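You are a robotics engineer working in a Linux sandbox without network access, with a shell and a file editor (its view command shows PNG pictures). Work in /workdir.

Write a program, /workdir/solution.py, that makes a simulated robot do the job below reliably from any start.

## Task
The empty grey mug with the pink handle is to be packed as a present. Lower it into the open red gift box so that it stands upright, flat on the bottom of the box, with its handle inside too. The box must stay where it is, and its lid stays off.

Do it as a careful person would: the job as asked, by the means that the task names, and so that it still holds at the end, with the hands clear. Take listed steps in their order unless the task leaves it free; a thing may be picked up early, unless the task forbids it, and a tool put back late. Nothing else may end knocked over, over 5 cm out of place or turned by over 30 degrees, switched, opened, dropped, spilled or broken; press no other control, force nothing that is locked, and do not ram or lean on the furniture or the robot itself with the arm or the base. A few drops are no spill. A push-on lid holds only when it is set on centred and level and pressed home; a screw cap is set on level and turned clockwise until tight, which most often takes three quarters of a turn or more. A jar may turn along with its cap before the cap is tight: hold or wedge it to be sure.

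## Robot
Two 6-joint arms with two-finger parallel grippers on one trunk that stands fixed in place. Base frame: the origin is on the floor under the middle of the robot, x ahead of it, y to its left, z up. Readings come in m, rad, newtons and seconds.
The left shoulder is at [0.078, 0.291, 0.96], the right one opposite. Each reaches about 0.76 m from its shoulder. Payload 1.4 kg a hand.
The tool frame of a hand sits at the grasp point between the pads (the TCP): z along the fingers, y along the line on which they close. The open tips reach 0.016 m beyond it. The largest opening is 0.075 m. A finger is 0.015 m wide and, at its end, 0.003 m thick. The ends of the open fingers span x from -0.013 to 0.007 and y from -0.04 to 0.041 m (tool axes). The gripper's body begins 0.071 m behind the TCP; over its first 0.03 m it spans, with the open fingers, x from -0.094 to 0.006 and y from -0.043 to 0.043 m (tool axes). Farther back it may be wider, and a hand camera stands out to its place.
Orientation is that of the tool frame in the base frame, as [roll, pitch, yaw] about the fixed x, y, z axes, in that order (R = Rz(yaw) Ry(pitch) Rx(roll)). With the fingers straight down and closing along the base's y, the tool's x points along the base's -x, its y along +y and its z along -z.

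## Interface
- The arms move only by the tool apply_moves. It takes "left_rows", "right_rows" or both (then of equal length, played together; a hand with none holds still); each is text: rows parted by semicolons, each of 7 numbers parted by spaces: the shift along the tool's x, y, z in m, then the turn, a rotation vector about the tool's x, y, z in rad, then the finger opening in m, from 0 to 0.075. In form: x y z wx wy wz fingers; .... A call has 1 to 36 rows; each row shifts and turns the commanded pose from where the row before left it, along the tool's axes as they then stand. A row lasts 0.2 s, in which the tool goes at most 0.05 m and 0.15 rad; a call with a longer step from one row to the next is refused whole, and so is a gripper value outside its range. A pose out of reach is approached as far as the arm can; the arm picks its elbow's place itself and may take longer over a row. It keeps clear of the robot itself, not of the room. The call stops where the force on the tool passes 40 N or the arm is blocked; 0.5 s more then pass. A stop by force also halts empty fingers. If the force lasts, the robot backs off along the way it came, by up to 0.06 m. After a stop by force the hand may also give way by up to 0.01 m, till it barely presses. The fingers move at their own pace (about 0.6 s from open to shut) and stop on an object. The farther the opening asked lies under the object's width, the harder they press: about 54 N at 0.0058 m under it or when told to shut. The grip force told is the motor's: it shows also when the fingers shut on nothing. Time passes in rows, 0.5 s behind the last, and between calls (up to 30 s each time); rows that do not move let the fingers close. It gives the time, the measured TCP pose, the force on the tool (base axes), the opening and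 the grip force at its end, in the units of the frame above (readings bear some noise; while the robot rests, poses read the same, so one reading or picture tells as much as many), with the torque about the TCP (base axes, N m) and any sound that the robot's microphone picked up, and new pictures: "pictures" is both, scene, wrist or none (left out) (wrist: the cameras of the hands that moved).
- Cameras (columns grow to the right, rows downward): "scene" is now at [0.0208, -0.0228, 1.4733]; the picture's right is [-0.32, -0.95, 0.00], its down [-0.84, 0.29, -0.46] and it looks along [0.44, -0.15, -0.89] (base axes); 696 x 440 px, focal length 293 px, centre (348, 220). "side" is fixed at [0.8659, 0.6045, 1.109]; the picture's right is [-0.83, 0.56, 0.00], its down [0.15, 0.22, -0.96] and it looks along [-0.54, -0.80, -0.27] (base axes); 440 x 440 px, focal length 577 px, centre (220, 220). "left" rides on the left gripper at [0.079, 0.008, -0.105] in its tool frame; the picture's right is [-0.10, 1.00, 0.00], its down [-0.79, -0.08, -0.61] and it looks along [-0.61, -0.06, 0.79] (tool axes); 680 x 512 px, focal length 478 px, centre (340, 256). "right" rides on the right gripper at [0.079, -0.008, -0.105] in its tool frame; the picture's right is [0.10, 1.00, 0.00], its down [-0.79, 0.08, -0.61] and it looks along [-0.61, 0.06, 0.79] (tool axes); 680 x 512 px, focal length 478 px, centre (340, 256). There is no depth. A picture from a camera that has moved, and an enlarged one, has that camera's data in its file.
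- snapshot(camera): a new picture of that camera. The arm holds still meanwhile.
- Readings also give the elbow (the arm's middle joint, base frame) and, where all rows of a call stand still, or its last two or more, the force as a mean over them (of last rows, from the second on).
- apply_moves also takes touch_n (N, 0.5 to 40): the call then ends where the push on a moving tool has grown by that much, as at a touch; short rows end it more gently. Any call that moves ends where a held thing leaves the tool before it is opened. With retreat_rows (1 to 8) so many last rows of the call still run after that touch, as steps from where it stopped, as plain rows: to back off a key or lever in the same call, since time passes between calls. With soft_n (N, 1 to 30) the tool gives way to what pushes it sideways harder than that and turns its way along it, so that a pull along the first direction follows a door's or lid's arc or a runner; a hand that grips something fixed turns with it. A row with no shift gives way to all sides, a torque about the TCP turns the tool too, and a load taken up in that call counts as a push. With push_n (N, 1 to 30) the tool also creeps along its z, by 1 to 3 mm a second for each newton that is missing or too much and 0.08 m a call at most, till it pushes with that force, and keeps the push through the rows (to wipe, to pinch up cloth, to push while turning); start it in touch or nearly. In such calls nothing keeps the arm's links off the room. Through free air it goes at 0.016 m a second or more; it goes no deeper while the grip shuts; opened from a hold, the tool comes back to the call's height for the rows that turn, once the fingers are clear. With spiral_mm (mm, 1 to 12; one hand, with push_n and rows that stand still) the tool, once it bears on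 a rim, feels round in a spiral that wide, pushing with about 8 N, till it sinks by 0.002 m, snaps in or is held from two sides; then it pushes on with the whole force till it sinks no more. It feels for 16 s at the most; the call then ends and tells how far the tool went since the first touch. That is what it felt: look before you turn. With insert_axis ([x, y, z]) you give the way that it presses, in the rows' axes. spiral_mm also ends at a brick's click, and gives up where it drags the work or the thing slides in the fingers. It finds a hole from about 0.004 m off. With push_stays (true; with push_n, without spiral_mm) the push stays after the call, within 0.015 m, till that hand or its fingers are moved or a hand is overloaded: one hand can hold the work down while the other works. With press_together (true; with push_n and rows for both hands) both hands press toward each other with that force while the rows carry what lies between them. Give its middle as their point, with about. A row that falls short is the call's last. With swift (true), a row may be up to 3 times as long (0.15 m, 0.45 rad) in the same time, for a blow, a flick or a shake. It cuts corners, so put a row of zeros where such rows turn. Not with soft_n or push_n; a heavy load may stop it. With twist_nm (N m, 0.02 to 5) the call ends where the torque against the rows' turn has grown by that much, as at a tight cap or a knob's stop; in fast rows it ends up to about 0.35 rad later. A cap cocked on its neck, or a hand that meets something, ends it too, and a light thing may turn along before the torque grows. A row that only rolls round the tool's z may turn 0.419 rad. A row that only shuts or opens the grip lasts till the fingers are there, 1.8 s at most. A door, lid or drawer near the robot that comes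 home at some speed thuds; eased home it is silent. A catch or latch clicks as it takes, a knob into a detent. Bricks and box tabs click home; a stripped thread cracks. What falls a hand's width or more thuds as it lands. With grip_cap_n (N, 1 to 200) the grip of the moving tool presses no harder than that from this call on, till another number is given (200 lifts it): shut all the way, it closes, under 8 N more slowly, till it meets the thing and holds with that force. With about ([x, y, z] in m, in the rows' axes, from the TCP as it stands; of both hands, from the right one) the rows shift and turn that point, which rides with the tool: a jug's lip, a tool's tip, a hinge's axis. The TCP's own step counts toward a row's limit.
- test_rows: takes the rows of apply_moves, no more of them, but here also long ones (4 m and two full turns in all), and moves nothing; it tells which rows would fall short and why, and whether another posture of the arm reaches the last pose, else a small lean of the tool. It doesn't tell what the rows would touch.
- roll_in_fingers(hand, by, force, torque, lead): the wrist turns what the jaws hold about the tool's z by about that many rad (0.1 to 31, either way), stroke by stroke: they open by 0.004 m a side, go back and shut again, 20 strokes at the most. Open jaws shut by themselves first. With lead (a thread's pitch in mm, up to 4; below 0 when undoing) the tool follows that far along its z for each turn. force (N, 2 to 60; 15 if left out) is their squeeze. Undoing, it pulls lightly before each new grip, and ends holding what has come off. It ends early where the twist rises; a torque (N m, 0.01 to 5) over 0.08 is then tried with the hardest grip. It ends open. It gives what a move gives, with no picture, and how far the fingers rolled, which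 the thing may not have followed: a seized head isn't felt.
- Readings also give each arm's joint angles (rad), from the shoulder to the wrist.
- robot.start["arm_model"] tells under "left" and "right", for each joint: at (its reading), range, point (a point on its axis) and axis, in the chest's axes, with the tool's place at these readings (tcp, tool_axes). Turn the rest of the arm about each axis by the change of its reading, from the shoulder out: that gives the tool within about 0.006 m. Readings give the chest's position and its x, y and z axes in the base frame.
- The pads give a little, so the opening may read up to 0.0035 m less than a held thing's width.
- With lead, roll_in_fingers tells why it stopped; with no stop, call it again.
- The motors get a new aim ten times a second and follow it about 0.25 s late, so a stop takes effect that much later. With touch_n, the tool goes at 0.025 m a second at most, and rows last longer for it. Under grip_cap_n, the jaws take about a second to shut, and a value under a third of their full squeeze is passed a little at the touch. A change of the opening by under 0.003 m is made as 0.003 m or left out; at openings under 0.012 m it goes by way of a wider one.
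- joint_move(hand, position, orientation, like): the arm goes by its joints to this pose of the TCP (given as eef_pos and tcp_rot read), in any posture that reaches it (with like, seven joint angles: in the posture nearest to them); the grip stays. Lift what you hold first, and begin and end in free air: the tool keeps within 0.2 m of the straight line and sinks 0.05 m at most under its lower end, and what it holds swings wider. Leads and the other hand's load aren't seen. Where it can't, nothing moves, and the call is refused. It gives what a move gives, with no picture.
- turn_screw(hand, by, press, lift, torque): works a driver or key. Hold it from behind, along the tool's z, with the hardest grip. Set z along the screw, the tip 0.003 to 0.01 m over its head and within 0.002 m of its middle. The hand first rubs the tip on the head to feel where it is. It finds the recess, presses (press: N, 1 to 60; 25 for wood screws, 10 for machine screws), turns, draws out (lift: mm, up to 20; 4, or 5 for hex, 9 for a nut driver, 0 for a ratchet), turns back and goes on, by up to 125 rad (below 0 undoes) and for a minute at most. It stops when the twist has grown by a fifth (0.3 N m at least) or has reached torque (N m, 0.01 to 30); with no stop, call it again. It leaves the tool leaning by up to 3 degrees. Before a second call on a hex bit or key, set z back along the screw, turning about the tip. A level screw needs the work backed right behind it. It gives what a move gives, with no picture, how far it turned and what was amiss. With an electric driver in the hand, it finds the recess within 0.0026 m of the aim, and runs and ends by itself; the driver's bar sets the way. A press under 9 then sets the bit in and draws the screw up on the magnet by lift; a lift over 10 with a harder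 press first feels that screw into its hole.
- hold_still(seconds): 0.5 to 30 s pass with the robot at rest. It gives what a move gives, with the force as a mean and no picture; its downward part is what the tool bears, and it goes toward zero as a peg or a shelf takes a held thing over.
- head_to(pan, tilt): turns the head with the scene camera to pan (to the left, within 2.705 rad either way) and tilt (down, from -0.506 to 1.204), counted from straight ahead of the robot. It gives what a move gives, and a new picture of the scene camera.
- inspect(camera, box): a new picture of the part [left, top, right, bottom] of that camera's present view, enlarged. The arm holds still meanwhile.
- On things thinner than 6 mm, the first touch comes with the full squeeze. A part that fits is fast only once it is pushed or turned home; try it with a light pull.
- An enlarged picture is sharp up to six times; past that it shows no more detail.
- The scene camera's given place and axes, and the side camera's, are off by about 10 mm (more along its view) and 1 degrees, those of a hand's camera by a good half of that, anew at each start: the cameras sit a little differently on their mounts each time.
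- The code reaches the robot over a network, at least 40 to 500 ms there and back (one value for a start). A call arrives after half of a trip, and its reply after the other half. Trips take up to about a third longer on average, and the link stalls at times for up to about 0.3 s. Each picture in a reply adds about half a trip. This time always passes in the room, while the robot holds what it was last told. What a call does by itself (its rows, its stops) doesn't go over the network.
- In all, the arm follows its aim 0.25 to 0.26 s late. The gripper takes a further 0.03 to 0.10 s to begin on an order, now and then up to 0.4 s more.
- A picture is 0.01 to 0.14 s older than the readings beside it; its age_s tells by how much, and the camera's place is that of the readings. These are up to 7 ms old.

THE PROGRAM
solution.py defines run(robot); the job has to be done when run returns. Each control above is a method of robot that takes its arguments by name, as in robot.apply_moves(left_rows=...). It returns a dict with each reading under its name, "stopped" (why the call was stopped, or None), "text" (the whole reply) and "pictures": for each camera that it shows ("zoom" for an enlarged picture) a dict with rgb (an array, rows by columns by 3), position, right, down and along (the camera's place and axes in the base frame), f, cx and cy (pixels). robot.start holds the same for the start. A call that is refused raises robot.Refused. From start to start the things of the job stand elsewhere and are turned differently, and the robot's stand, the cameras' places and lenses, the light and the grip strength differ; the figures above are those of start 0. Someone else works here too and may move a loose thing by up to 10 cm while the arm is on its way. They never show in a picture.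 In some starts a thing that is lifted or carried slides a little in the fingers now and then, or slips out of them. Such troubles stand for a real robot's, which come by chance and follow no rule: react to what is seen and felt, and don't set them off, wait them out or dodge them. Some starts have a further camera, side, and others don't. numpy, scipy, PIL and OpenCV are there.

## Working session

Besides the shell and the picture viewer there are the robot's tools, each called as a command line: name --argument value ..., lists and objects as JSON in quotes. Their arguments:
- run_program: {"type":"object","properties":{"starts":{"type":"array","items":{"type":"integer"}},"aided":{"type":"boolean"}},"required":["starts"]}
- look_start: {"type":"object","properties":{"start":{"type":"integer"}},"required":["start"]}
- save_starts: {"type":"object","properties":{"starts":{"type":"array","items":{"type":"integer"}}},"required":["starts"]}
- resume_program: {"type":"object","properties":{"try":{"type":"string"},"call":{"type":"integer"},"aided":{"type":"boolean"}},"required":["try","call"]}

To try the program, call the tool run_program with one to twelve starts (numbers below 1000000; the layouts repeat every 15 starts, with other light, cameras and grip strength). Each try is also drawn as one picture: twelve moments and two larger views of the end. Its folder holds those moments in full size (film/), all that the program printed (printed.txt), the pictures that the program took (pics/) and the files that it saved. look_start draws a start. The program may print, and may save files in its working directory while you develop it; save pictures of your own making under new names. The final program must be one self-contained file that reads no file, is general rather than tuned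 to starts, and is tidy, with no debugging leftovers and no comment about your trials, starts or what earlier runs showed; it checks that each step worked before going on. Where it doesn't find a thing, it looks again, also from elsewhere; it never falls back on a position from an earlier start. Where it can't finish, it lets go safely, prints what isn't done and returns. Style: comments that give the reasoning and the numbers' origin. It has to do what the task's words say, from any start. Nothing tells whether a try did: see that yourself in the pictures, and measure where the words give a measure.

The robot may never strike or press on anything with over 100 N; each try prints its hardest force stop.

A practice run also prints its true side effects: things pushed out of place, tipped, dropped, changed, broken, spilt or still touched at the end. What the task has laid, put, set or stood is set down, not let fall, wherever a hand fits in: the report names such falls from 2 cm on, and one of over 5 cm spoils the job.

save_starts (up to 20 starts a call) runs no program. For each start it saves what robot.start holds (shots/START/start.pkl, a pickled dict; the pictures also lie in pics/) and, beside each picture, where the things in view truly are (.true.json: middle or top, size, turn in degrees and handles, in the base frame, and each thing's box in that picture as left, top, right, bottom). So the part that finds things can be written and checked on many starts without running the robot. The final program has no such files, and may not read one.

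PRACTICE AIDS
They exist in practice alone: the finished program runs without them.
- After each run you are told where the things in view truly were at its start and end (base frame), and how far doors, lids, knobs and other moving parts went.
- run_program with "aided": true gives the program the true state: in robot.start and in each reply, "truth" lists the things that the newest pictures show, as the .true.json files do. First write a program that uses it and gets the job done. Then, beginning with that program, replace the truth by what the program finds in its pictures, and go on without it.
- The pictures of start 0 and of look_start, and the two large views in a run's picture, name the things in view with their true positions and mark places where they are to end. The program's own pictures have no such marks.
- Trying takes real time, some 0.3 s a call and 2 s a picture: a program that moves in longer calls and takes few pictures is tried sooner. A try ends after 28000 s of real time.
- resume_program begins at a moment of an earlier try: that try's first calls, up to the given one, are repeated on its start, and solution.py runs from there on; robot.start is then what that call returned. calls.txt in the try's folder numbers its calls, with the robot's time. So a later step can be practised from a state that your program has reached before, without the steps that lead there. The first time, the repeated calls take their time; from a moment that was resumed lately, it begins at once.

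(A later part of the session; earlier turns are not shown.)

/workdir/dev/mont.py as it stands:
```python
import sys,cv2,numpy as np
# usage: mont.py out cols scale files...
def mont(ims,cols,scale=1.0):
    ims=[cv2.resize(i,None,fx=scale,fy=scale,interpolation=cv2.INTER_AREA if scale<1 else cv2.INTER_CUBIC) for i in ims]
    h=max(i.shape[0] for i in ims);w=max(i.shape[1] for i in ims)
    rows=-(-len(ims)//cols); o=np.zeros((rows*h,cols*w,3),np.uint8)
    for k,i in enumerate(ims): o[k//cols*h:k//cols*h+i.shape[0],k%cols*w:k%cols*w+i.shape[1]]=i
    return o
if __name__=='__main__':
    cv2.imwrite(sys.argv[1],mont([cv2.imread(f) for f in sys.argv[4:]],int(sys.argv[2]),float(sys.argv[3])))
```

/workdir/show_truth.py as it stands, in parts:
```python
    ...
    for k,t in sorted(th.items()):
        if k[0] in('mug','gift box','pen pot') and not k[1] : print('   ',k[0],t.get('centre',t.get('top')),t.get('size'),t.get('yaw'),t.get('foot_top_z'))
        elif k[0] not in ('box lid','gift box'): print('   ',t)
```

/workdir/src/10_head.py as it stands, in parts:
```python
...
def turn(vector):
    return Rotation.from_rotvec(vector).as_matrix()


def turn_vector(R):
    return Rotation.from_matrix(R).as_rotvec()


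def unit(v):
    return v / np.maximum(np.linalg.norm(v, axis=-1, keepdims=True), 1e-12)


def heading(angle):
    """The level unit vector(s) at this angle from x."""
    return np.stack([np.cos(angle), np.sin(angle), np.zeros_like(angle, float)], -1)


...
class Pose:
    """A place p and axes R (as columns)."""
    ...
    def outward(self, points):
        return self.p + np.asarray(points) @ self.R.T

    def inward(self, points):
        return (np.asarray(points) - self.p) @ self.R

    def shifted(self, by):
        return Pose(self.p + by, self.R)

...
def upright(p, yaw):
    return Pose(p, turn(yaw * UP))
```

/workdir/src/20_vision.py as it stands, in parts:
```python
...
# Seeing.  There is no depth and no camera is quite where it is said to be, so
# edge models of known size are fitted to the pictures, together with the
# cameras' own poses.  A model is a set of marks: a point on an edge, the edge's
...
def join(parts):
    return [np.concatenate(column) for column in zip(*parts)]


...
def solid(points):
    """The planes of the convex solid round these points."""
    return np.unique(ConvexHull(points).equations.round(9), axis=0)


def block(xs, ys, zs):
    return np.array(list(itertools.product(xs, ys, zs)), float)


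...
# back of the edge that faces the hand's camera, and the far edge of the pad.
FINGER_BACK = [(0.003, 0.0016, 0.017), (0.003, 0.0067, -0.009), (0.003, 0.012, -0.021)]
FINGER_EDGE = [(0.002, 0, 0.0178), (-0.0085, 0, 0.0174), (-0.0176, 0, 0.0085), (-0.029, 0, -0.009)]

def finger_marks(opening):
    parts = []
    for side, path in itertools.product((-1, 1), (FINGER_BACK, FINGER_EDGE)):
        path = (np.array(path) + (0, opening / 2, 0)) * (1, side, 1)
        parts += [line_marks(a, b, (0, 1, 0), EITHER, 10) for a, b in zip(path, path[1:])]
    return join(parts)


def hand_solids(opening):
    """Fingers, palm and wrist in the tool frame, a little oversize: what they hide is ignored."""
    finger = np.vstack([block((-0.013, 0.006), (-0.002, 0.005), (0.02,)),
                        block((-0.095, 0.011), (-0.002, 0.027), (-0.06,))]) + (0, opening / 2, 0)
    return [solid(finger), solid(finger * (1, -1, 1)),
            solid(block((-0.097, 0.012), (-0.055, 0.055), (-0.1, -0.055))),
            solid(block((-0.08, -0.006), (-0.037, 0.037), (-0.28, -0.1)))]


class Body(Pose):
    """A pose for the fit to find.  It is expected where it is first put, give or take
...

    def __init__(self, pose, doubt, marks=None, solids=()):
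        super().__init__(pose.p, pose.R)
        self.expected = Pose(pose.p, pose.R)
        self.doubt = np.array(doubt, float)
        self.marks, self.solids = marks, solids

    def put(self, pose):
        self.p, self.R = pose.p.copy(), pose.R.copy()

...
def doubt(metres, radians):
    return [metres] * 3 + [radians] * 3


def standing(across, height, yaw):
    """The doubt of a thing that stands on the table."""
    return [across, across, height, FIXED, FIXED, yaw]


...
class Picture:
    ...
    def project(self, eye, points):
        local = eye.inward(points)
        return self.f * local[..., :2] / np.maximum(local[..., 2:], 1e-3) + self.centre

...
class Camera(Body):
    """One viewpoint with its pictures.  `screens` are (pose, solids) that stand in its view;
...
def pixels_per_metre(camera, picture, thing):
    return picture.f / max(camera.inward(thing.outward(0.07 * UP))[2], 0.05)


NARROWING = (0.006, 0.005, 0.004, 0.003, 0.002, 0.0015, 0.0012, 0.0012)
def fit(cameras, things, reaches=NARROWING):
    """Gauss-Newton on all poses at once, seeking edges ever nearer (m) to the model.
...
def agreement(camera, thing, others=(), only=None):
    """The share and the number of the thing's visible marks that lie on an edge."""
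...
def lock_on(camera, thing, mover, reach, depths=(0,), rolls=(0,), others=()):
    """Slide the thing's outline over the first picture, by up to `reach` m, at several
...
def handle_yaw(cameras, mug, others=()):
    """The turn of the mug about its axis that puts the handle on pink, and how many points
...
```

View /workdir/pics/a.png

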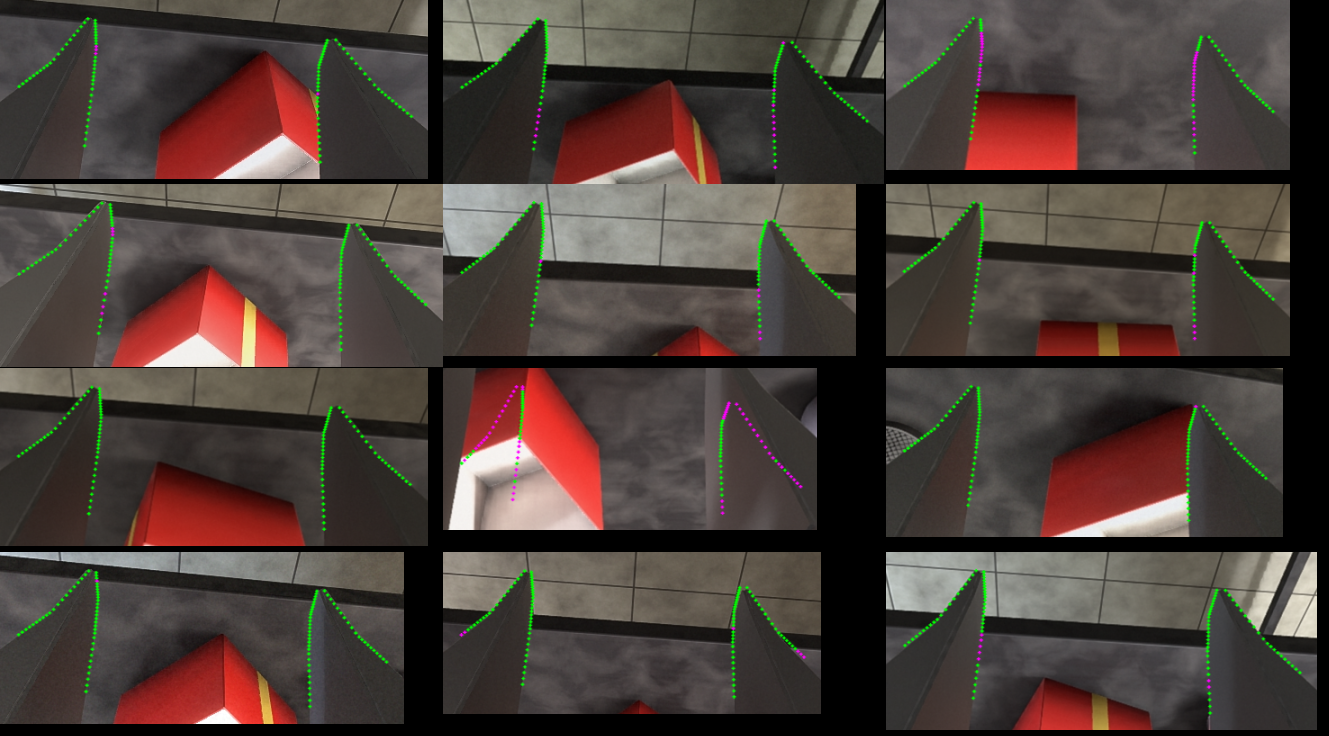

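```bash
cd /workdir; python3 - <<'E'
s=open('src/20_vision.py').read()
s=s.replace("FINGER_BACK = [(0.003, 0.0016, 0.017), (0.003, 0.0067, -0.009), (0.003, 0.012, -0.021)]","FINGER_BACK = [(0.0075, 0.0016, 0.0163), (0.0075, 0.0067, -0.0097), (0.0075, 0.012, -0.0217)]")
s=s.replace("FINGER_EDGE = [(0.002, 0, 0.0178), (-0.0085, 0, 0.0174), (-0.0176, 0, 0.0085), (-0.029, 0, -0.009)]","FINGER_EDGE = [(0.0065, 0, 0.0171), (-0.004, 0, 0.0167), (-0.0131, 0, 0.0078), (-0.0245, 0, -0.0097)]")
s=s.replace("block((-0.013, 0.006), (-0.002, 0.005), (0.02,))","block((-0.01, 0.009), (-0.002, 0.005), (0.019,))").replace("block((-0.095, 0.011), (-0.002, 0.027), (-0.06,))","block((-0.09, 0.014), (-0.002, 0.027), (-0.06,))").replace("block((-0.097, 0.012), (-0.055, 0.055), (-0.1, -0.055))","block((-0.097, 0.016), (-0.055, 0.055), (-0.1, -0.055))")
s=s.replace('''    def __init__(self, pose, doubt, marks=None, solids=()):''','''    def __init__(self, pose, doubt, marks=None, solids=(), middle=0.07 * UP):''')
s=s.replace("self.marks, self.solids = marks, solids\n","self.marks, self.solids, self.middle = marks, solids, middle\n")
s=s.replace("thing.outward(0.07 * UP)","thing.outward(thing.middle)")
open('src/20_vision.py','w').write(s)
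E
cat > src/30_arm.py <<'E'
# ---------------------------------------------------------------------------
# The arms.  All goals are true poses, in the frame that the head camera sets;
# each arm keeps how its true pose differs from its reading.
# ---------------------------------------------------------------------------
OPEN = 0.075
POINTING_DOWN = np.diag([-1.0, 1.0, -1.0])


class Trouble(Exception):
    """A step did not work as planned."""


def tool_axes(azimuth, tilt):
    """Fingers `tilt` from straight down towards `azimuth`, closing level across that way."""
    return turn(azimuth * UP) @ turn((0, -tilt, 0)) @ POINTING_DOWN


def between(a, b, share):
    return Pose(a.p + share * (b.p - a.p), turn(share * turn_vector(b.R @ a.R.T)) @ a.R)


class Link:
    """The robot, with its newest readings."""

    def __init__(self, robot):
        self.robot, self.now = robot, dict(robot.start)

    def call(self, name, **arguments):
        reply = getattr(self.robot, name)(**arguments)
        self.now.update(reply)
        return reply

    def picture(self, camera):
        return Picture(self.call("snapshot", camera=camera)["pictures"][camera])


class Arm:
    def __init__(self, link, side):
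        self.link, self.side = link, side
        self.sign = 1 if side == "left" else -1
        self.opening = OPEN
        self.error = Pose(np.zeros(3), np.eye(3))       # true pose = reading @ error
        self.mount = None                               # the camera in the tool frame
        self.mount_measured = False
        start = link.robot.start
        model = start["arm_model"][side]
        base, shoulder, _, elbow, wrist, swivel, roll = np.array(model["point"]) + start["chest position"]
        tool = Pose(np.add(model["tcp"], start["chest position"]), np.array(model["tool_axes"]).T)
        self.base = np.r_[base[:2], shoulder[2]]
        self.shoulder_out = np.linalg.norm(shoulder - self.base)
        self.upper, self.fore = np.linalg.norm(elbow - shoulder), np.linalg.norm(wrist - elbow)
        # The last two axes cross in one point, which lies in the arm's upright plane.
        axes = np.array(model["axis"][5:7]).T
        cross = swivel + axes[:, 0] * np.linalg.lstsq(axes, roll - swivel, rcond=None)[0][0]
        self.cross, self.neck = tool.inward(cross), np.linalg.norm(cross - wrist)

    def reading(self):
        now = self.link.now
        return Pose(now[self.side + "_eef_pos"],
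                    Rotation.from_euler("xyz", now[self.side + "_tcp_rot"]).as_matrix())

    def pose(self):
        return self.reading() @ self.error

    def width(self):
        return self.link.now[self.side + "_grip_width"]

    def joints_at(self, reading):
        """Shoulder and wrist joint for this tool pose, and the unit vector along the neck."""
        cross = reading.outward(self.cross)
        out = unit((cross - self.base) * (1, 1, 0))
        neck = unit(out * (out @ reading.R[:, 2]) + UP * reading.R[2, 2])
        return self.base + self.shoulder_out * out, cross - self.neck * neck, neck

    def spare_reach(self, pose):
        """How far (m) the arm could stretch beyond this pose; below zero if it can't get there."""
        shoulder, wrist, neck = self.joints_at(pose @ self.error.inv())
        span = np.linalg.norm(wrist - shoulder)
        spare = self.upper + self.fore - span
        if spare > 0:
            fold = np.arccos(np.clip((span ** 2 + self.fore ** 2 - self.upper ** 2) / (2 * span * self.fore), -1, 1))
            forearm = np.arcsin((wrist[2] - shoulder[2]) / span) - fold
            bend = forearm - np.arctan2(neck[2], neck @ unit((wrist - self.base) * (1, 1, 0)))
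            if bend > 98 * DEG:             # the wrist's range ends 102 degrees down from the forearm
                return -0.01
        return spare

    def screens(self):
        """What this arm hides from the other cameras."""
        pose = self.pose()
        _, wrist, _ = self.joints_at(self.reading())
        elbow = np.array(self.link.now[self.side + "_elbow"])
        link = block((-0.04, 0.04), (-0.04, 0.04), (-0.04, 0.04))
        stalk = solid(block((0.0, 0.1), (-0.025, 0.025), (-0.135, -0.09)))
        return [(pose, hand_solids(self.width()) + [stalk]),
                (upright(np.zeros(3), 0), [solid(np.vstack([link + wrist, link + elbow]))])]

    def rows(self, goals, step, opening):
        """Rows from where the tool is read to be through these goals, in straight lines."""
        rows, here = [], self.reading()
        for goal in goals:
            goal = goal @ self.error.inv()
            swing = turn_vector(here.R.T @ goal.R)
            count = int(max(np.linalg.norm(goal.p - here.p) / step, np.linalg.norm(swing) / (3 * step))) + 1
            for i in range(count):
                shift = (goal.p - here.p) / count @ between(here, goal, i / count).R
                rows.append(" ".join("%.5f" % v for v in (*shift, *swing / count, opening)))
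            here = goal
        return rows

    def play(self, rows, **options):
        for i in range(0, len(rows), 36):
            reply = self.link.call("apply_moves", **{self.side + "_rows": "; ".join(rows[i:i + 36])}, **options)
            if reply["stopped"]:
                return reply["stopped"]
        return None

    def move(self, *goals, step=0.035, **options):
        """Go through the goals, `step` m a row.  Returns why the arm stopped short, if it did."""
        return self.play(self.rows(goals, step, self.opening), **options)

    def settle(self, goal, within=0.002, tries=3):
        """The soft joints come to rest some mm off: make up for that."""
        for _ in range(tries):
            here = self.pose()
            if np.linalg.norm(goal.p - here.p) < within and np.linalg.norm(turn_vector(goal.R @ here.R.T)) < DEG:
                break
            stopped = self.move(goal, step=0.01)
            if stopped:
                return stopped
        return None

    def grip(self, opening, **options):
        self.opening = opening
        return self.play(["0 0 0 0 0 0 %.4f" % opening] * 3, **options)

    def measure_mount(self):
        """Find the camera's place on the hand from the open fingers in its picture."""
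        picture = self.link.picture(self.side)
        told = self.reading().inv() @ picture.told
        camera = Camera(told, doubt(0.006, 0.6 * DEG), [picture])
        fingers = Body(upright(np.zeros(3), 0), doubt(FIXED, FIXED),
                       lambda eye: finger_marks(self.width()), middle=np.zeros(3))
        lock_on(camera, fingers, camera, 0.018, depths=np.arange(-0.012, 0.013, 0.004))
        fit([camera], [fingers], (0.003, 0.002, 0.002, 0.001, 0.001, 0.0006, 0.0006))
        self.mount_measured = agreement(camera, fingers)[0] > 0.7
        self.mount = camera.pose() if self.mount_measured else told

    def camera(self, metres, radians, screens=()):
        """A new picture of the hand's camera, expected where the hand is believed to be."""
        picture = self.link.picture(self.side)
        return Camera(self.pose() @ self.mount, doubt(metres, radians), [picture], screens,
                      own=(self.mount.inv(), hand_solids(self.width())))

    def learn(self, camera):
        """Take the fitted pose of the hand's camera as the truth about the hand."""
        self.error = self.reading().inv() @ camera.pose() @ self.mount.inv()

    def parking(self, wide=0.0):
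        """Beside the head camera's view of the table, with the light floor behind the fingers."""
        return Pose((0.23 - 0.6 * wide, self.sign * (0.45 + wide), 1.0), tool_axes(self.sign * 0.3, 0))


E
cat > dev/e3.py <<'E'
def P(*a): print(*[np.round(x,4).tolist() if isinstance(x,(np.ndarray,float,np.floating)) else x for x in a])
class Rec:
    def __init__(s,robot): s._r=robot; s.log=[]; s.start=robot.start; s.Refused=robot.Refused
    def __getattr__(s,n):
        f=getattr(s._r,n)
        def g(**k):
            r=f(**k); s.log.append((n,k,r)); return r
        return g
    def save(s):
        import pickle; pickle.dump((s.start,s.log),open('log.pkl','wb'))
def tr(link,name='mug'):
    return [(t['centre'],t['yaw'],t['tilt'],t['foot_top_z']) for t in link.now.get('truth',[]) if t['name']==name and 'centre' in t]
def zoom(link,eye,wide,point,radius):
    u=wide.project(eye,point); k=radius*wide.f/np.linalg.norm(point-eye.p)
    box=[int(max(0,u[0]-k)),int(max(0,u[1]-k)),int(min(wide.size[0],u[0]+k)),int(min(wide.size[1],u[1]+k))]
    return Picture(link.call('inspect',camera='scene',box=box)['pictures']['zoom'])
def survey(link):
    wide=Picture(link.call('head_to',pan=-0.1,tilt=0.87)['pictures']['scene']); eye=wide.told
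    out={}
    for name,guesses,make in(('box',box_guesses,box_body),('mug',mug_guesses,mug_body)):
        for g in guesses(eye,wide,TABLE_Z):
            cam=Camera(eye,doubt(FIXED,FIXED),[zoom(link,eye,wide,g.p+.05*UP,.12 if name=='box' else .1)])
            t=make(g,[.03,.03,.015,.02,.02,.3])
            if name=='mug': t.marks=body_marks
            lock_on(cam,t,t,.02); fit([cam],[t],(.01,.008)+NARROWING); a=agreement(cam,t); P(name,g.p,t.p,t.yaw/DEG,t.lean/DEG,a)
            if a[0]>.65: out[name]=(t,cam); break
    (box,cb),(mug,cm)=out['box'],out['mug']
    y,h=handle_yaw([cm],mug); P('handle',(y+mug.yaw)/DEG,h)
    head=Camera(eye,doubt(.01,DEG),cb.pictures+cm.pictures); mug.marks=mug_marks; mug.put(mug@upright(np.zeros(3),y))
    for t in(box,mug): t.expected=upright(np.r_[t.p[:2],TABLE_Z],t.yaw); t.doubt=np.array(standing(.05,.0005,.5))
    fit([head],[box,mug]); P('box',box.p,box.yaw/DEG,agreement(head,box,[mug]),'mug',mug.p,mug.yaw/DEG,agreement(head,mug,[box]))
    return head,wide,box,mug
def grasp_pose(mug,az,tilt,s,depth):
    R=tool_axes(az,tilt); tip=np.array([0.0065,0,0.017])
    back=0.5*depth*(np.tan(tilt)+np.tan(tilt-45*DEG))*.9
    tipw=mug.p+(MUG_H-depth)*UP+s*0.0365*heading(az+90*DEG)+back*heading(az)
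    return Pose(tipw-R@tip,R)
def run(robot):
    robot=Rec(robot)
    try: exp(robot)
    finally: robot.save()
def exp(robot):
    link=Link(robot); arms={h:Arm(link,h) for h in('left','right')}
    for a in arms.values(): a.move(a.parking()); a.measure_mount(); P(a.side,a.mount_measured,a.mount.p,a.cross,a.neck)
    for tilt,depth in TRIALS:
        head,wide,box,mug=survey(link); P('truth',tr(link))
        a=arms['left']; az=np.arctan2(*(mug.p-a.base)[1::-1]); tilt*=DEG
        s=-1 if np.sin(mug.yaw-az)>0 else 1
        G=grasp_pose(mug,az,tilt,s,depth); P('spare',a.spare_reach(G),a.spare_reach(G.shifted(.06*UP)))
        a.opening=0.045
        for k,off in enumerate((-.1*heading(az)+.07*UP,(depth+.015)*UP)):
            P(a.move(G.shifted(off))); cam=a.camera(.012,4*DEG); m=Body(mug,doubt(FIXED,FIXED),body_marks)
            lock_on(cam,m,cam,.05 if k==0 else .015,depths=(-.02,-.01,0,.01,.02),rolls=(-.07,0,.07)); fit([cam],[m]); a.learn(cam)
            P('look',agreement(cam,m),a.error.p*1e3,turn_vector(a.error.R)/DEG)
        a.settle(G.shifted(off)); P(a.move(G,step=.01)); a.settle(G); P('at',(a.pose().p-G.p)*1e3,link.now['left_wrist_force'])
        link.picture('left'); a.grip(0.0); P('grip',a.width(),link.now['left_finger_force'],link.now['left_wrist_force'],(a.pose().p-G.p)*1e3); link.picture('left'); link.picture('scene'); P(tr(link))
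        P(a.move(G.shifted(.05*UP),step=.01)); link.picture('left'); zoom(link,head,wide,mug.p+.1*UP,.14); P('lift',a.width(),link.now['left_wrist_force'],(a.pose().p-G.p)*1e3,tr(link))
        P(a.move(G.shifted(.05*UP-.05*heading(az)),G.shifted(.05*UP))); link.call('hold_still',seconds=10); link.picture('scene'); P('held',a.width(),(a.pose().p-G.p)*1e3,tr(link))
        P(a.move(G.shifted(.012*UP),step=.01))
        for i in range(7):
            st=a.move(a.pose().shifted(-.004*UP),step=.004); link.picture('scene'); P('down',st,(a.pose().p-G.p)*1e3,link.now['left_wrist_force'],tr(link))
        a.grip(0.022); link.picture('scene'); P('open',(a.pose().p-G.p)*1e3,tr(link))
        a.move(a.pose().shifted(.06*UP),step=.01); a.opening=OPEN; a.move(a.pose().shifted(-.1*heading(az)+.04*UP),a.parking())
    link.picture('scene'); P(tr(link))
E
(cat src/*.py dev/e3.py; echo "TRIALS=[(45,.028),(60,.022)]") > solution.py
```

```text
(no output)
```

run_program --starts '[6]' --aided true

```text
start 6: the program ran to its end; ended at 87 s after 83 calls; force stops 0; side effects: none; picture: runs/005_start6/film.png
truly, at the start (base frame, m): mug middle [0.632, 0.111, 0.8], turned -91.0 degrees; gift box middle [0.581, -0.166, 0.798], turned 164.0 degrees; pen pot middle [0.634, -0.35, 0.799], turned -90.0 degrees; box lid middle [0.59, 0.38, 0.776], turned -90.0 degrees
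truly, at the end (base frame, m): mug middle [0.683, 0.103, 0.8], turned -80.0 degrees; box lid middle [0.59, 0.38, 0.776], turned -90.0 degrees
truly, parts that move: stapler arm turns from 0 (shut) to 9 (open) degrees: -0 at the start, -0 to -0 on the way, -0 at the end; ink pad lid turns from 0 (shut) to 180 (open) degrees: 180 at the start, 180 to 180 on the way, 180 at the end; kitchen scale tare button slides from 0 (shut) to 2 (open) mm: -0 at the start, -0 to -0 on the way, -0 at the end
([0.644, 0.11, 0.807], -87.0, 6, [0.752, 0.861])]
down None [4.4413, -0.5855, 4.6973] [-0.8, 0.5, 0.1] [([0.644, 0.11, 0.804], -87.0, 6, [0.749, 0.859])]
down None [5.6528, -1.613, 4.8081] [1.1, 1.7, 1.5] [([0.646, 0.11, 0.804], -87.0, 7, [0.749, 0.859])]
down None [7.1912, -1.5646, 4.7948] [0.7, 0.0, 2.1] [([0.648, 0.109, 0.804], -87.0, 7, [0.749, 0.86])]
down None [8.5195, -1.8987, 4.7951] [-0.1, 1.0, 3.8] [([0.649, 0.109, 0.805], -87.0, 8, [0.749, 0.861])]
down None [10.3511, -3.1744, 4.5843] [0.8, -0.2, 3.2] [([0.652, 0.108, 0.805], -87.0, 8, [0.748, 0.862])]
open [16.1694, -4.9789, 8.8894] [([0.659, 0.107, 0.8], -86.0, 0, [0.75, 0.85])]
box [0.572, -0.168, 0.75] [0.5688, -0.1603, 0.7511] 73.5928 0.4663 (np.float64(1.0), 114)
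mug [0.655, 0.125, 0.75] [0.6404, 0.1279, 0.7573] 0.7947 0.5637 (np.float64(0.94), 141)
handle -71.2053 24.0
box [0.5685, -0.1679, 0.7497] 73.7389 (np.float64(1.0), 114) mug [0.6415, 0.1204, 0.7503] -69.1543 (np.float64(0.8602150537634409), 160)
truth [([0.659, 0.107, 0.8], -86.0, 0, [0.75, 0.85])]
spare 0.1094 0.0993
None
look (np.float64(0.8141592920353983), 92) [20.1164, -1.0675, 0.2538] [2.3852, 5.6335, -1.5189]
None
look (np.float64(0.6631578947368421), 63) [21.7705, 0.305, -1.7492] [2.1871, 5.6147, -1.2826]
None
at [-0.3345, -0.4218, -0.0958] [-2.5, 1.7, 3.0]
grip 0.0108 58.2 [-0.3, 0.0, 3.1] [0.4001, -0.8459, 1.2303]
[([0.665, 0.106, 0.801], -82.0, 1, [0.75, 0.852])]
None
lift 0.0103 [4.9, -1.2, -6.6] [-13.9967, 4.7577, 6.1454] [([0.649, 0.112, 0.802], -80.0, 3, [0.748, 0.855])]
None
held 0.0103 [-3.7741, 1.5348, 62.8052] [([0.663, 0.108, 0.859], -81.0, 2, [0.808, 0.911])]
None
down None [2.0569, -0.5181, 5.0096] [-3.1, 0.8, -0.6] [([0.668, 0.107, 0.802], -80.0, 1, [0.75, 0.853])]
down None [3.1525, -0.8334, 4.1551] [-3.5, 1.0, -0.8] [([0.669, 0.107, 0.801], -80.0, 1, [0.75, 0.852])]
down None [4.4144, -1.2883, 4.1581] [-2.7, 0.9, -1.1] [([0.671, 0.106, 0.801], -80.0, 2, [0.75, 0.853])]
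down None [6.2974, -1.1442, 4.1522] [-3.6, 1.8, 1.6] [([0.673, 0.106, 0.802], -80.0, 2, [0.75, 0.854])]
down None [7.7004, -2.7051, 4.2379] [-6.2, 1.8, 2.6] [([0.675, 0.105, 0.802], -80.0, 3, [0.749, 0.855])]
down None [9.9163, -3.0897, 4.2157] [-7.9, 2.1, 2.4] [([0.678, 0.104, 0.803], -80.0, 4, [0.749, 0.856])]
down None [11.0458, -3.5317, 4.4457] [-6.4, 2.0, 2.0] [([0.68, 0.104, 0.803], -80.0, 4, [0.749, 0.857])]
open [15.7161, -4.8267, 9.1941] [([0.683, 0.103, 0.8], -80.0, 0, [0.75, 0.85])]
[([0.683, 0.103, 0.8], -80.0, 0, [0.75, 0.85])]
```

```bash
cd /workdir; head -32 runs/005_start6/printed.txt | cut -c1-220; P=runs/005_start6/pics; ls $P | grep png | tr '\n' ' '
```

```text
left True [0.08, 0.0069, -0.1018] [-0.044, -0.0, -0.1663] 0.074
right True [0.0758, -0.0088, -0.1038] [-0.044, -0.0, -0.1663] 0.0741
box [0.572, -0.168, 0.75] [0.5686, -0.1604, 0.7512] 73.5748 0.4232 (np.float64(1.0), 114)
mug [0.63, 0.13, 0.75] [0.6187, 0.1334, 0.7546] -1.2189 0.8333 (np.float64(0.9866666666666667), 148)
handle -76.2189 24.0
box [0.5688, -0.168, 0.7498] 73.7317 (np.float64(1.0), 114) mug [0.6168, 0.1253, 0.7502] -73.6031 (np.float64(0.8817204301075269), 164)
truth [([0.632, 0.111, 0.8], -91.0, 0, [0.75, 0.85])]
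spare 0.0774 0.0626
None
look (np.float64(0.8625954198473282), 113) [15.4745, -0.9165, 0.2736] [2.1784, 6.3846, -1.6909]
None
look (np.float64(0.9541284403669725), 104) [20.6847, -0.1084, 0.3982] [2.2213, 5.8255, -1.6896]
None
at [-0.273, -0.7237, -1.2024] [0.4, -0.9, 2.1]
grip 0.0086 58.0 [-1.4, 0.2, 2.1] [-1.057, -1.2643, -2.2508]
[([0.633, 0.111, 0.8], -90.0, 0, [0.75, 0.85])]
None
lift 0.0086 [-1.0, 0.2, -6.8] [-19.0767, 5.3452, 5.128] [([0.611, 0.117, 0.804], -90.0, 6, [0.748, 0.859])]
None
held 0.0076 [3.603, 1.3367, 72.5346] [([0.645, 0.111, 0.871], -87.0, 9, [0.815, 0.927])]
None
down None [3.3304, 0.2419, 9.3872] [-2.9, 0.2, -1.9] [([0.643, 0.111, 0.808], -87.0, 6, [0.754, 0.862])]
down None [4.2106, -0.8746, 7.9229] [0.5, 0.0, -0.1] [([0.644, 0.11, 0.807], -87.0, 6, [0.752, 0.861])]
down None [4.4413, -0.5855, 4.6973] [-0.8, 0.5, 0.1] [([0.644, 0.11, 0.804], -87.0, 6, [0.749, 0.859])]
down None [5.6528, -1.613, 4.8081] [1.1, 1.7, 1.5] [([0.646, 0.11, 0.804], -87.0, 7, [0.749, 0.859])]
down None [7.1912, -1.5646, 4.7948] [0.7, 0.0, 2.1] [([0.648, 0.109, 0.804], -87.0, 7, [0.749, 0.86])]
down None [8.5195, -1.8987, 4.7951] [-0.1, 1.0, 3.8] [([0.649, 0.109, 0.805], -87.0, 8, [0.749, 0.861])]
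down None [10.3511, -3.1744, 4.5843] [0.8, -0.2, 3.2] [([0.652, 0.108, 0.805], -87.0, 8, [0.748, 0.862])]
open [16.1694, -4.9789, 8.8894] [([0.659, 0.107, 0.8], -86.0, 0, [0.75, 0.85])]
box [0.572, -0.168, 0.75] [0.5688, -0.1603, 0.7511] 73.5928 0.4663 (np.float64(1.0), 114)
mug [0.655, 0.125, 0.75] [0.6404, 0.1279, 0.7573] 0.7947 0.5637 (np.float64(0.94), 141)
handle -71.2053 24.0
000_left.png 000_right.png 000_scene.png 000_side.png 002_left.png 004_right.png 005_scene.png 006_zoom.png 007_zoom.png 009_left.png 012_left.png 016_left.png 018_left.png 019_scene.png 021_left.png 022_zoom.png 026_scene.png 029_scene.png 031_scene.png 033_scene.png 035_scene.png 037_scene.png 039_scene.png 041_scene.png 043_scene.png 047_scene.png 048_zoom.png 049_zoom.png 051_left.png 054_left.png 058_left.png 060_left.png 061_scene.png 063_left.png 064_zoom.png 068_scene.png 071_scene.png 073_scene.png 075_scene.png 077_scene.png 079_scene.png 081_scene.png 083_scene.png 085_scene.png 089_scene.png 
```

```bash
cd /workdir; P=runs/005_start6/pics; python3 dev/mont.py pics/a.png 3 0.7 $P/009_left.png $P/012_left.png $P/018_left.png $P/021_left.png $P/022_zoom.png $P/051_left.png $P/054_left.png $P/060_left.png $P/064_zoom.png
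```

```text
(no output)
```

View /workdir/pics/a.png

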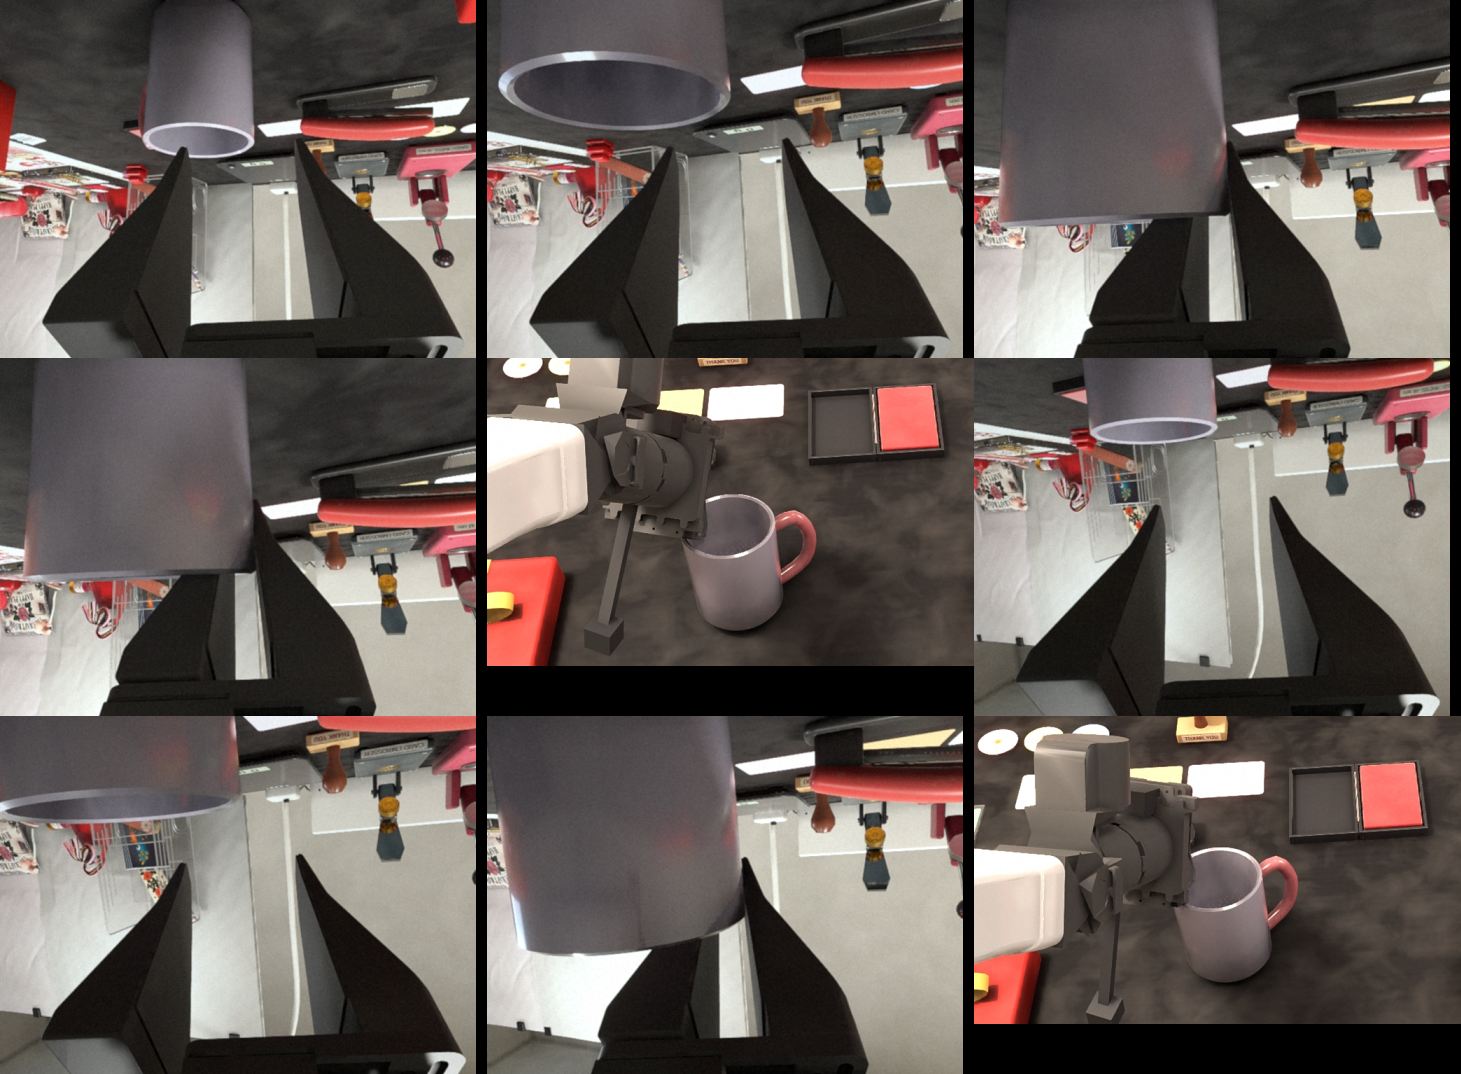

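```bash
cd /workdir; python3 - <<'E'
s=open('dev/e3.py').read()
i=s.index("        P(a.move(G.shifted(.05*UP),step=.01))"); j=s.index("        a.grip(0.022)")
s=s[:i]+'''        H=Pose(a.pose().p,turn(az*UP)); R0=a.pose().R; q0=np.array(link.now['left_joint angles']); tot=[0]
        def step(dz,n=1):
            v=dz*UP@a.reading().R/n; tot[0]+=dz
            st=a.play([" ".join("%.5f"%x for x in(*v,0,0,0,0))]*n); link.picture('left'); t=tr(link)
            print('%4.0f'%(tot[0]*1e3),np.round(H.inward(a.pose().p)*1e3,1),np.round(turn_vector(a.pose().R@R0.T)@H.R/DEG,1),np.round((np.array(link.now['left_joint angles'])-q0)/DEG,1)[[0,1,3,4,5,6]],np.round(link.now['left_wrist_force']@H.R,1),a.width(),t and (t[0][2],t[0][3][0]),st or '')
        for i in range(8): step(.01,2)
        step(0,10); step(0,10); step(.03,3); step(0,10)
        for i in range(12): step(-.01,2)
'''+s[j:]
open('dev/e4.py','w').write(s)
E
(cat src/*.py dev/e4.py; echo "TRIALS=[(45,.028)]") > solution.py
```

```text
(no output)
```

run_program --starts '[6]' --aided true

```text
start 6: the program ran to its end; ended at 53 s after 71 calls; force stops 0; side effects: none; picture: runs/006_start6/film.png
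truly, at the start (base frame, m): mug middle [0.632, 0.111, 0.8], turned -91.0 degrees; gift box middle [0.581, -0.166, 0.798], turned 164.0 degrees; pen pot middle [0.634, -0.35, 0.799], turned -90.0 degrees; box lid middle [0.59, 0.38, 0.776], turned -90.0 degrees
truly, at the end (base frame, m): mug middle [0.633, 0.114, 0.8], turned -90.0 degrees; box lid middle [0.59, 0.38, 0.776], turned -90.0 degrees
truly, parts that move: stapler arm turns from 0 (shut) to 9 (open) degrees: -0 at the start, -0 to -0 on the way, -0 at the end; ink pad lid turns from 0 (shut) to 180 (open) degrees: 180 at the start, 180 to 180 on the way, 180 at the end; kitchen scale tare button slides from 0 (shut) to 2 (open) mm: -0 at the start, -0 to -0 on the way, -0 at the end
(1, 0.749) 
  30 [-8.3  0.6  4.1] [-0.2  3.1  0.3] [ 0.  -0.3 -2.3  5.8  0.2  0.2] [-2.8  0.1 -4.2] 0.0084 (3, 0.748) 
  40 [-12.3   0.3   5.5] [-0.2  4.6  0.4] [ 0.  -0.4 -3.2  8.3  0.3  0.2] [-1.6 -0.4 -4.6] 0.0084 (4, 0.747) 
  50 [-16.9   0.6   8.4] [-0.2  5.9  0.4] [ 0.  -0.8 -3.8 10.6  0.4  0.1] [ 8.2  0.  -5.6] 0.0084 (6, 0.749) 
  60 [-17.2   1.1  18.6] [0.  5.7 0.4] [-0.1 -1.8 -4.4 12.   0.4  0. ] [ 3.6  0.5 -5.4] 0.0084 (5, 0.759) 
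  70 [-19.3   1.1  28.4] [0.1 5.8 0.5] [ 0.  -2.9 -4.9 13.8  0.6  0. ] [ 0.2  0.2 -6.4] 0.0084 (6, 0.768) 
  80 [-19.5   1.8  40.1] [0.1 5.7 0.5] [-0.1 -3.8 -6.  15.6  0.5  0. ] [ 0.1  0.  -5.6] 0.0084 (5, 0.78) 
  80 [-19.4   1.8  40.4] [0.1 5.7 0.5] [-0.1 -3.8 -6.1 15.6  0.5  0. ] [ 0.4 -0.4 -6. ] 0.0084 (5, 0.78) 
  80 [-19.2   1.9  40.7] [0.1 5.6 0.5] [-0.1 -3.8 -6.1 15.6  0.5  0. ] [ 0.4  0.2 -4.8] 0.0084 (5, 0.78) 
 110 [-20.5   2.7  69.4] [0.1 5.8 0.6] [ -0.2  -5.3 -10.3  21.4   0.5  -0.1] [-7.4 -0.5 -5.7] 0.0084 (5, 0.81) 
 110 [-19.9   2.2  70.6] [0.1 5.7 0.5] [ -0.1  -5.4 -10.3  21.4   0.5  -0.1] [-0.3  0.4 -5.4] 0.0084 (5, 0.81) 
 100 [-16.2   1.7  71.7] [0.2 4.7 0.4] [ -0.1  -5.3 -10.2  20.2   0.5  -0.1] [ 8.  -0.2 -1.6] 0.0084 (4, 0.812) 
  90 [-16.6   1.5  63.9] [0.2 4.6 0.4] [-0.1 -5.2 -8.6 18.4  0.6  0. ] [ 2.3  0.2 -1.6] 0.0084 (4, 0.805) 
  80 [-15.8   1.   58.2] [0.2 4.2 0.5] [ 0.  -5.1 -7.2 16.5  0.6  0. ] [-0.3  0.  -0.8] 0.0084 (4, 0.8) 
  70 [-14.8   1.1  53.2] [0.2 3.7 0.4] [ 0.  -4.9 -6.  14.7  0.6  0. ] [ 0.5  0.5 -0.8] 0.0084 (4, 0.796) 
  60 [-15.9   1.4  41.7] [0.2 4.  0.4] [ 0.  -4.3 -4.5 12.9  0.6  0. ] [ 1.1  0.6 -0.1] 0.0084 (4, 0.784) 
  50 [-14.3   1.4  32.7] [0.2 3.9 0.4] [ 0.  -3.4 -3.9 11.2  0.6  0. ] [ 1.2  0.7 -0.1] 0.0084 (4, 0.775) 
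  40 [-13.2   1.1  22.9] [0.2 3.9 0.4] [ 0.  -2.5 -3.3  9.7  0.6  0. ] [-0.5  0.3 -0.1] 0.0084 (4, 0.766) 
  30 [-13.6   1.3  11.9] [0.2 3.9 0.4] [ 0.  -1.7 -2.1  7.7  0.6  0. ] [ 0.8  0.  -0.6] 0.0084 (4, 0.755) 
  20 [-12.3   0.5   4. ] [0.3 3.6 0.5] [ 0.1 -0.9 -1.4  6.   0.7  0. ] [-1.   0.4  0.1] 0.0084 (3, 0.747) 
  10 [-7.6  0.5  3.1] [0.2 2.4 0.4] [ 0.1 -0.6 -1.   4.   0.6  0.1] [-0.3  1.   1.6] 0.0084 (3, 0.748) 
   0 [-2.9  0.3  1.8] [0.1 1.  0.3] [ 0.1 -0.2 -0.6  1.9  0.4  0.1] [-1.9  0.4  2.9] 0.0084 (2, 0.749) 
 -10 [-0.1 -0.3  1.1] [0.  0.3 0.2] [ 0.1  0.1 -0.5  0.8  0.2  0.2] [-0.7 -0.2  6.2] 0.0084 (2, 0.749) 
open [1.38, -2.1594, -1.6132] [([0.633, 0.114, 0.8], -90.0, 0, [0.75, 0.85])]
[([0.633, 0.114, 0.8], -90.0, 0, [0.75, 0.85])]
```

```bash
cd /workdir; sed -n '14,28p' runs/006_start6/printed.txt | cut -c1-200
```

```text
at [-0.8164, -0.495, -1.1242] [0.6, -0.7, 2.0]
grip 0.0086 58.0 [0.9, -0.1, 3.0] [-1.447, -0.9847, -2.2984]
[([0.632, 0.112, 0.8], -91.0, 0, [0.75, 0.85])]
  10 [-0.2  0.3  0.9] [-0.1  0.   0. ] [ 0.  -0.1 -0.1  0.2 -0.1  0.1] [-3.5 -0.4 -0.5] 0.0086 (0, 0.75) 
  20 [-2.4  0.4  2.4] [-0.2  0.9  0.2] [ 0.  -0.2 -0.8  1.9  0.   0.2] [-3.5 -0.7 -2.4] 0.0084 (1, 0.749) 
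  30 [-8.3  0.6  4.1] [-0.2  3.1  0.3] [ 0.  -0.3 -2.3  5.8  0.2  0.2] [-2.8  0.1 -4.2] 0.0084 (3, 0.748) 
  40 [-12.3   0.3   5.5] [-0.2  4.6  0.4] [ 0.  -0.4 -3.2  8.3  0.3  0.2] [-1.6 -0.4 -4.6] 0.0084 (4, 0.747) 
  50 [-16.9   0.6   8.4] [-0.2  5.9  0.4] [ 0.  -0.8 -3.8 10.6  0.4  0.1] [ 8.2  0.  -5.6] 0.0084 (6, 0.749) 
  60 [-17.2   1.1  18.6] [0.  5.7 0.4] [-0.1 -1.8 -4.4 12.   0.4  0. ] [ 3.6  0.5 -5.4] 0.0084 (5, 0.759) 
  70 [-19.3   1.1  28.4] [0.1 5.8 0.5] [ 0.  -2.9 -4.9 13.8  0.6  0. ] [ 0.2  0.2 -6.4] 0.0084 (6, 0.768) 
  80 [-19.5   1.8  40.1] [0.1 5.7 0.5] [-0.1 -3.8 -6.  15.6  0.5  0. ] [ 0.1  0.  -5.6] 0.0084 (5, 0.78) 
  80 [-19.4   1.8  40.4] [0.1 5.7 0.5] [-0.1 -3.8 -6.1 15.6  0.5  0. ] [ 0.4 -0.4 -6. ] 0.0084 (5, 0.78) 
  80 [-19.2   1.9  40.7] [0.1 5.6 0.5] [-0.1 -3.8 -6.1 15.6  0.5  0. ] [ 0.4  0.2 -4.8] 0.0084 (5, 0.78) 
 110 [-20.5   2.7  69.4] [0.1 5.8 0.6] [ -0.2  -5.3 -10.3  21.4   0.5  -0.1] [-7.4 -0.5 -5.7] 0.0084 (5, 0.81) 
 110 [-19.9   2.2  70.6] [0.1 5.7 0.5] [ -0.1  -5.4 -10.3  21.4   0.5  -0.1] [-0.3  0.4 -5.4] 0.0084 (5, 0.81) 
```

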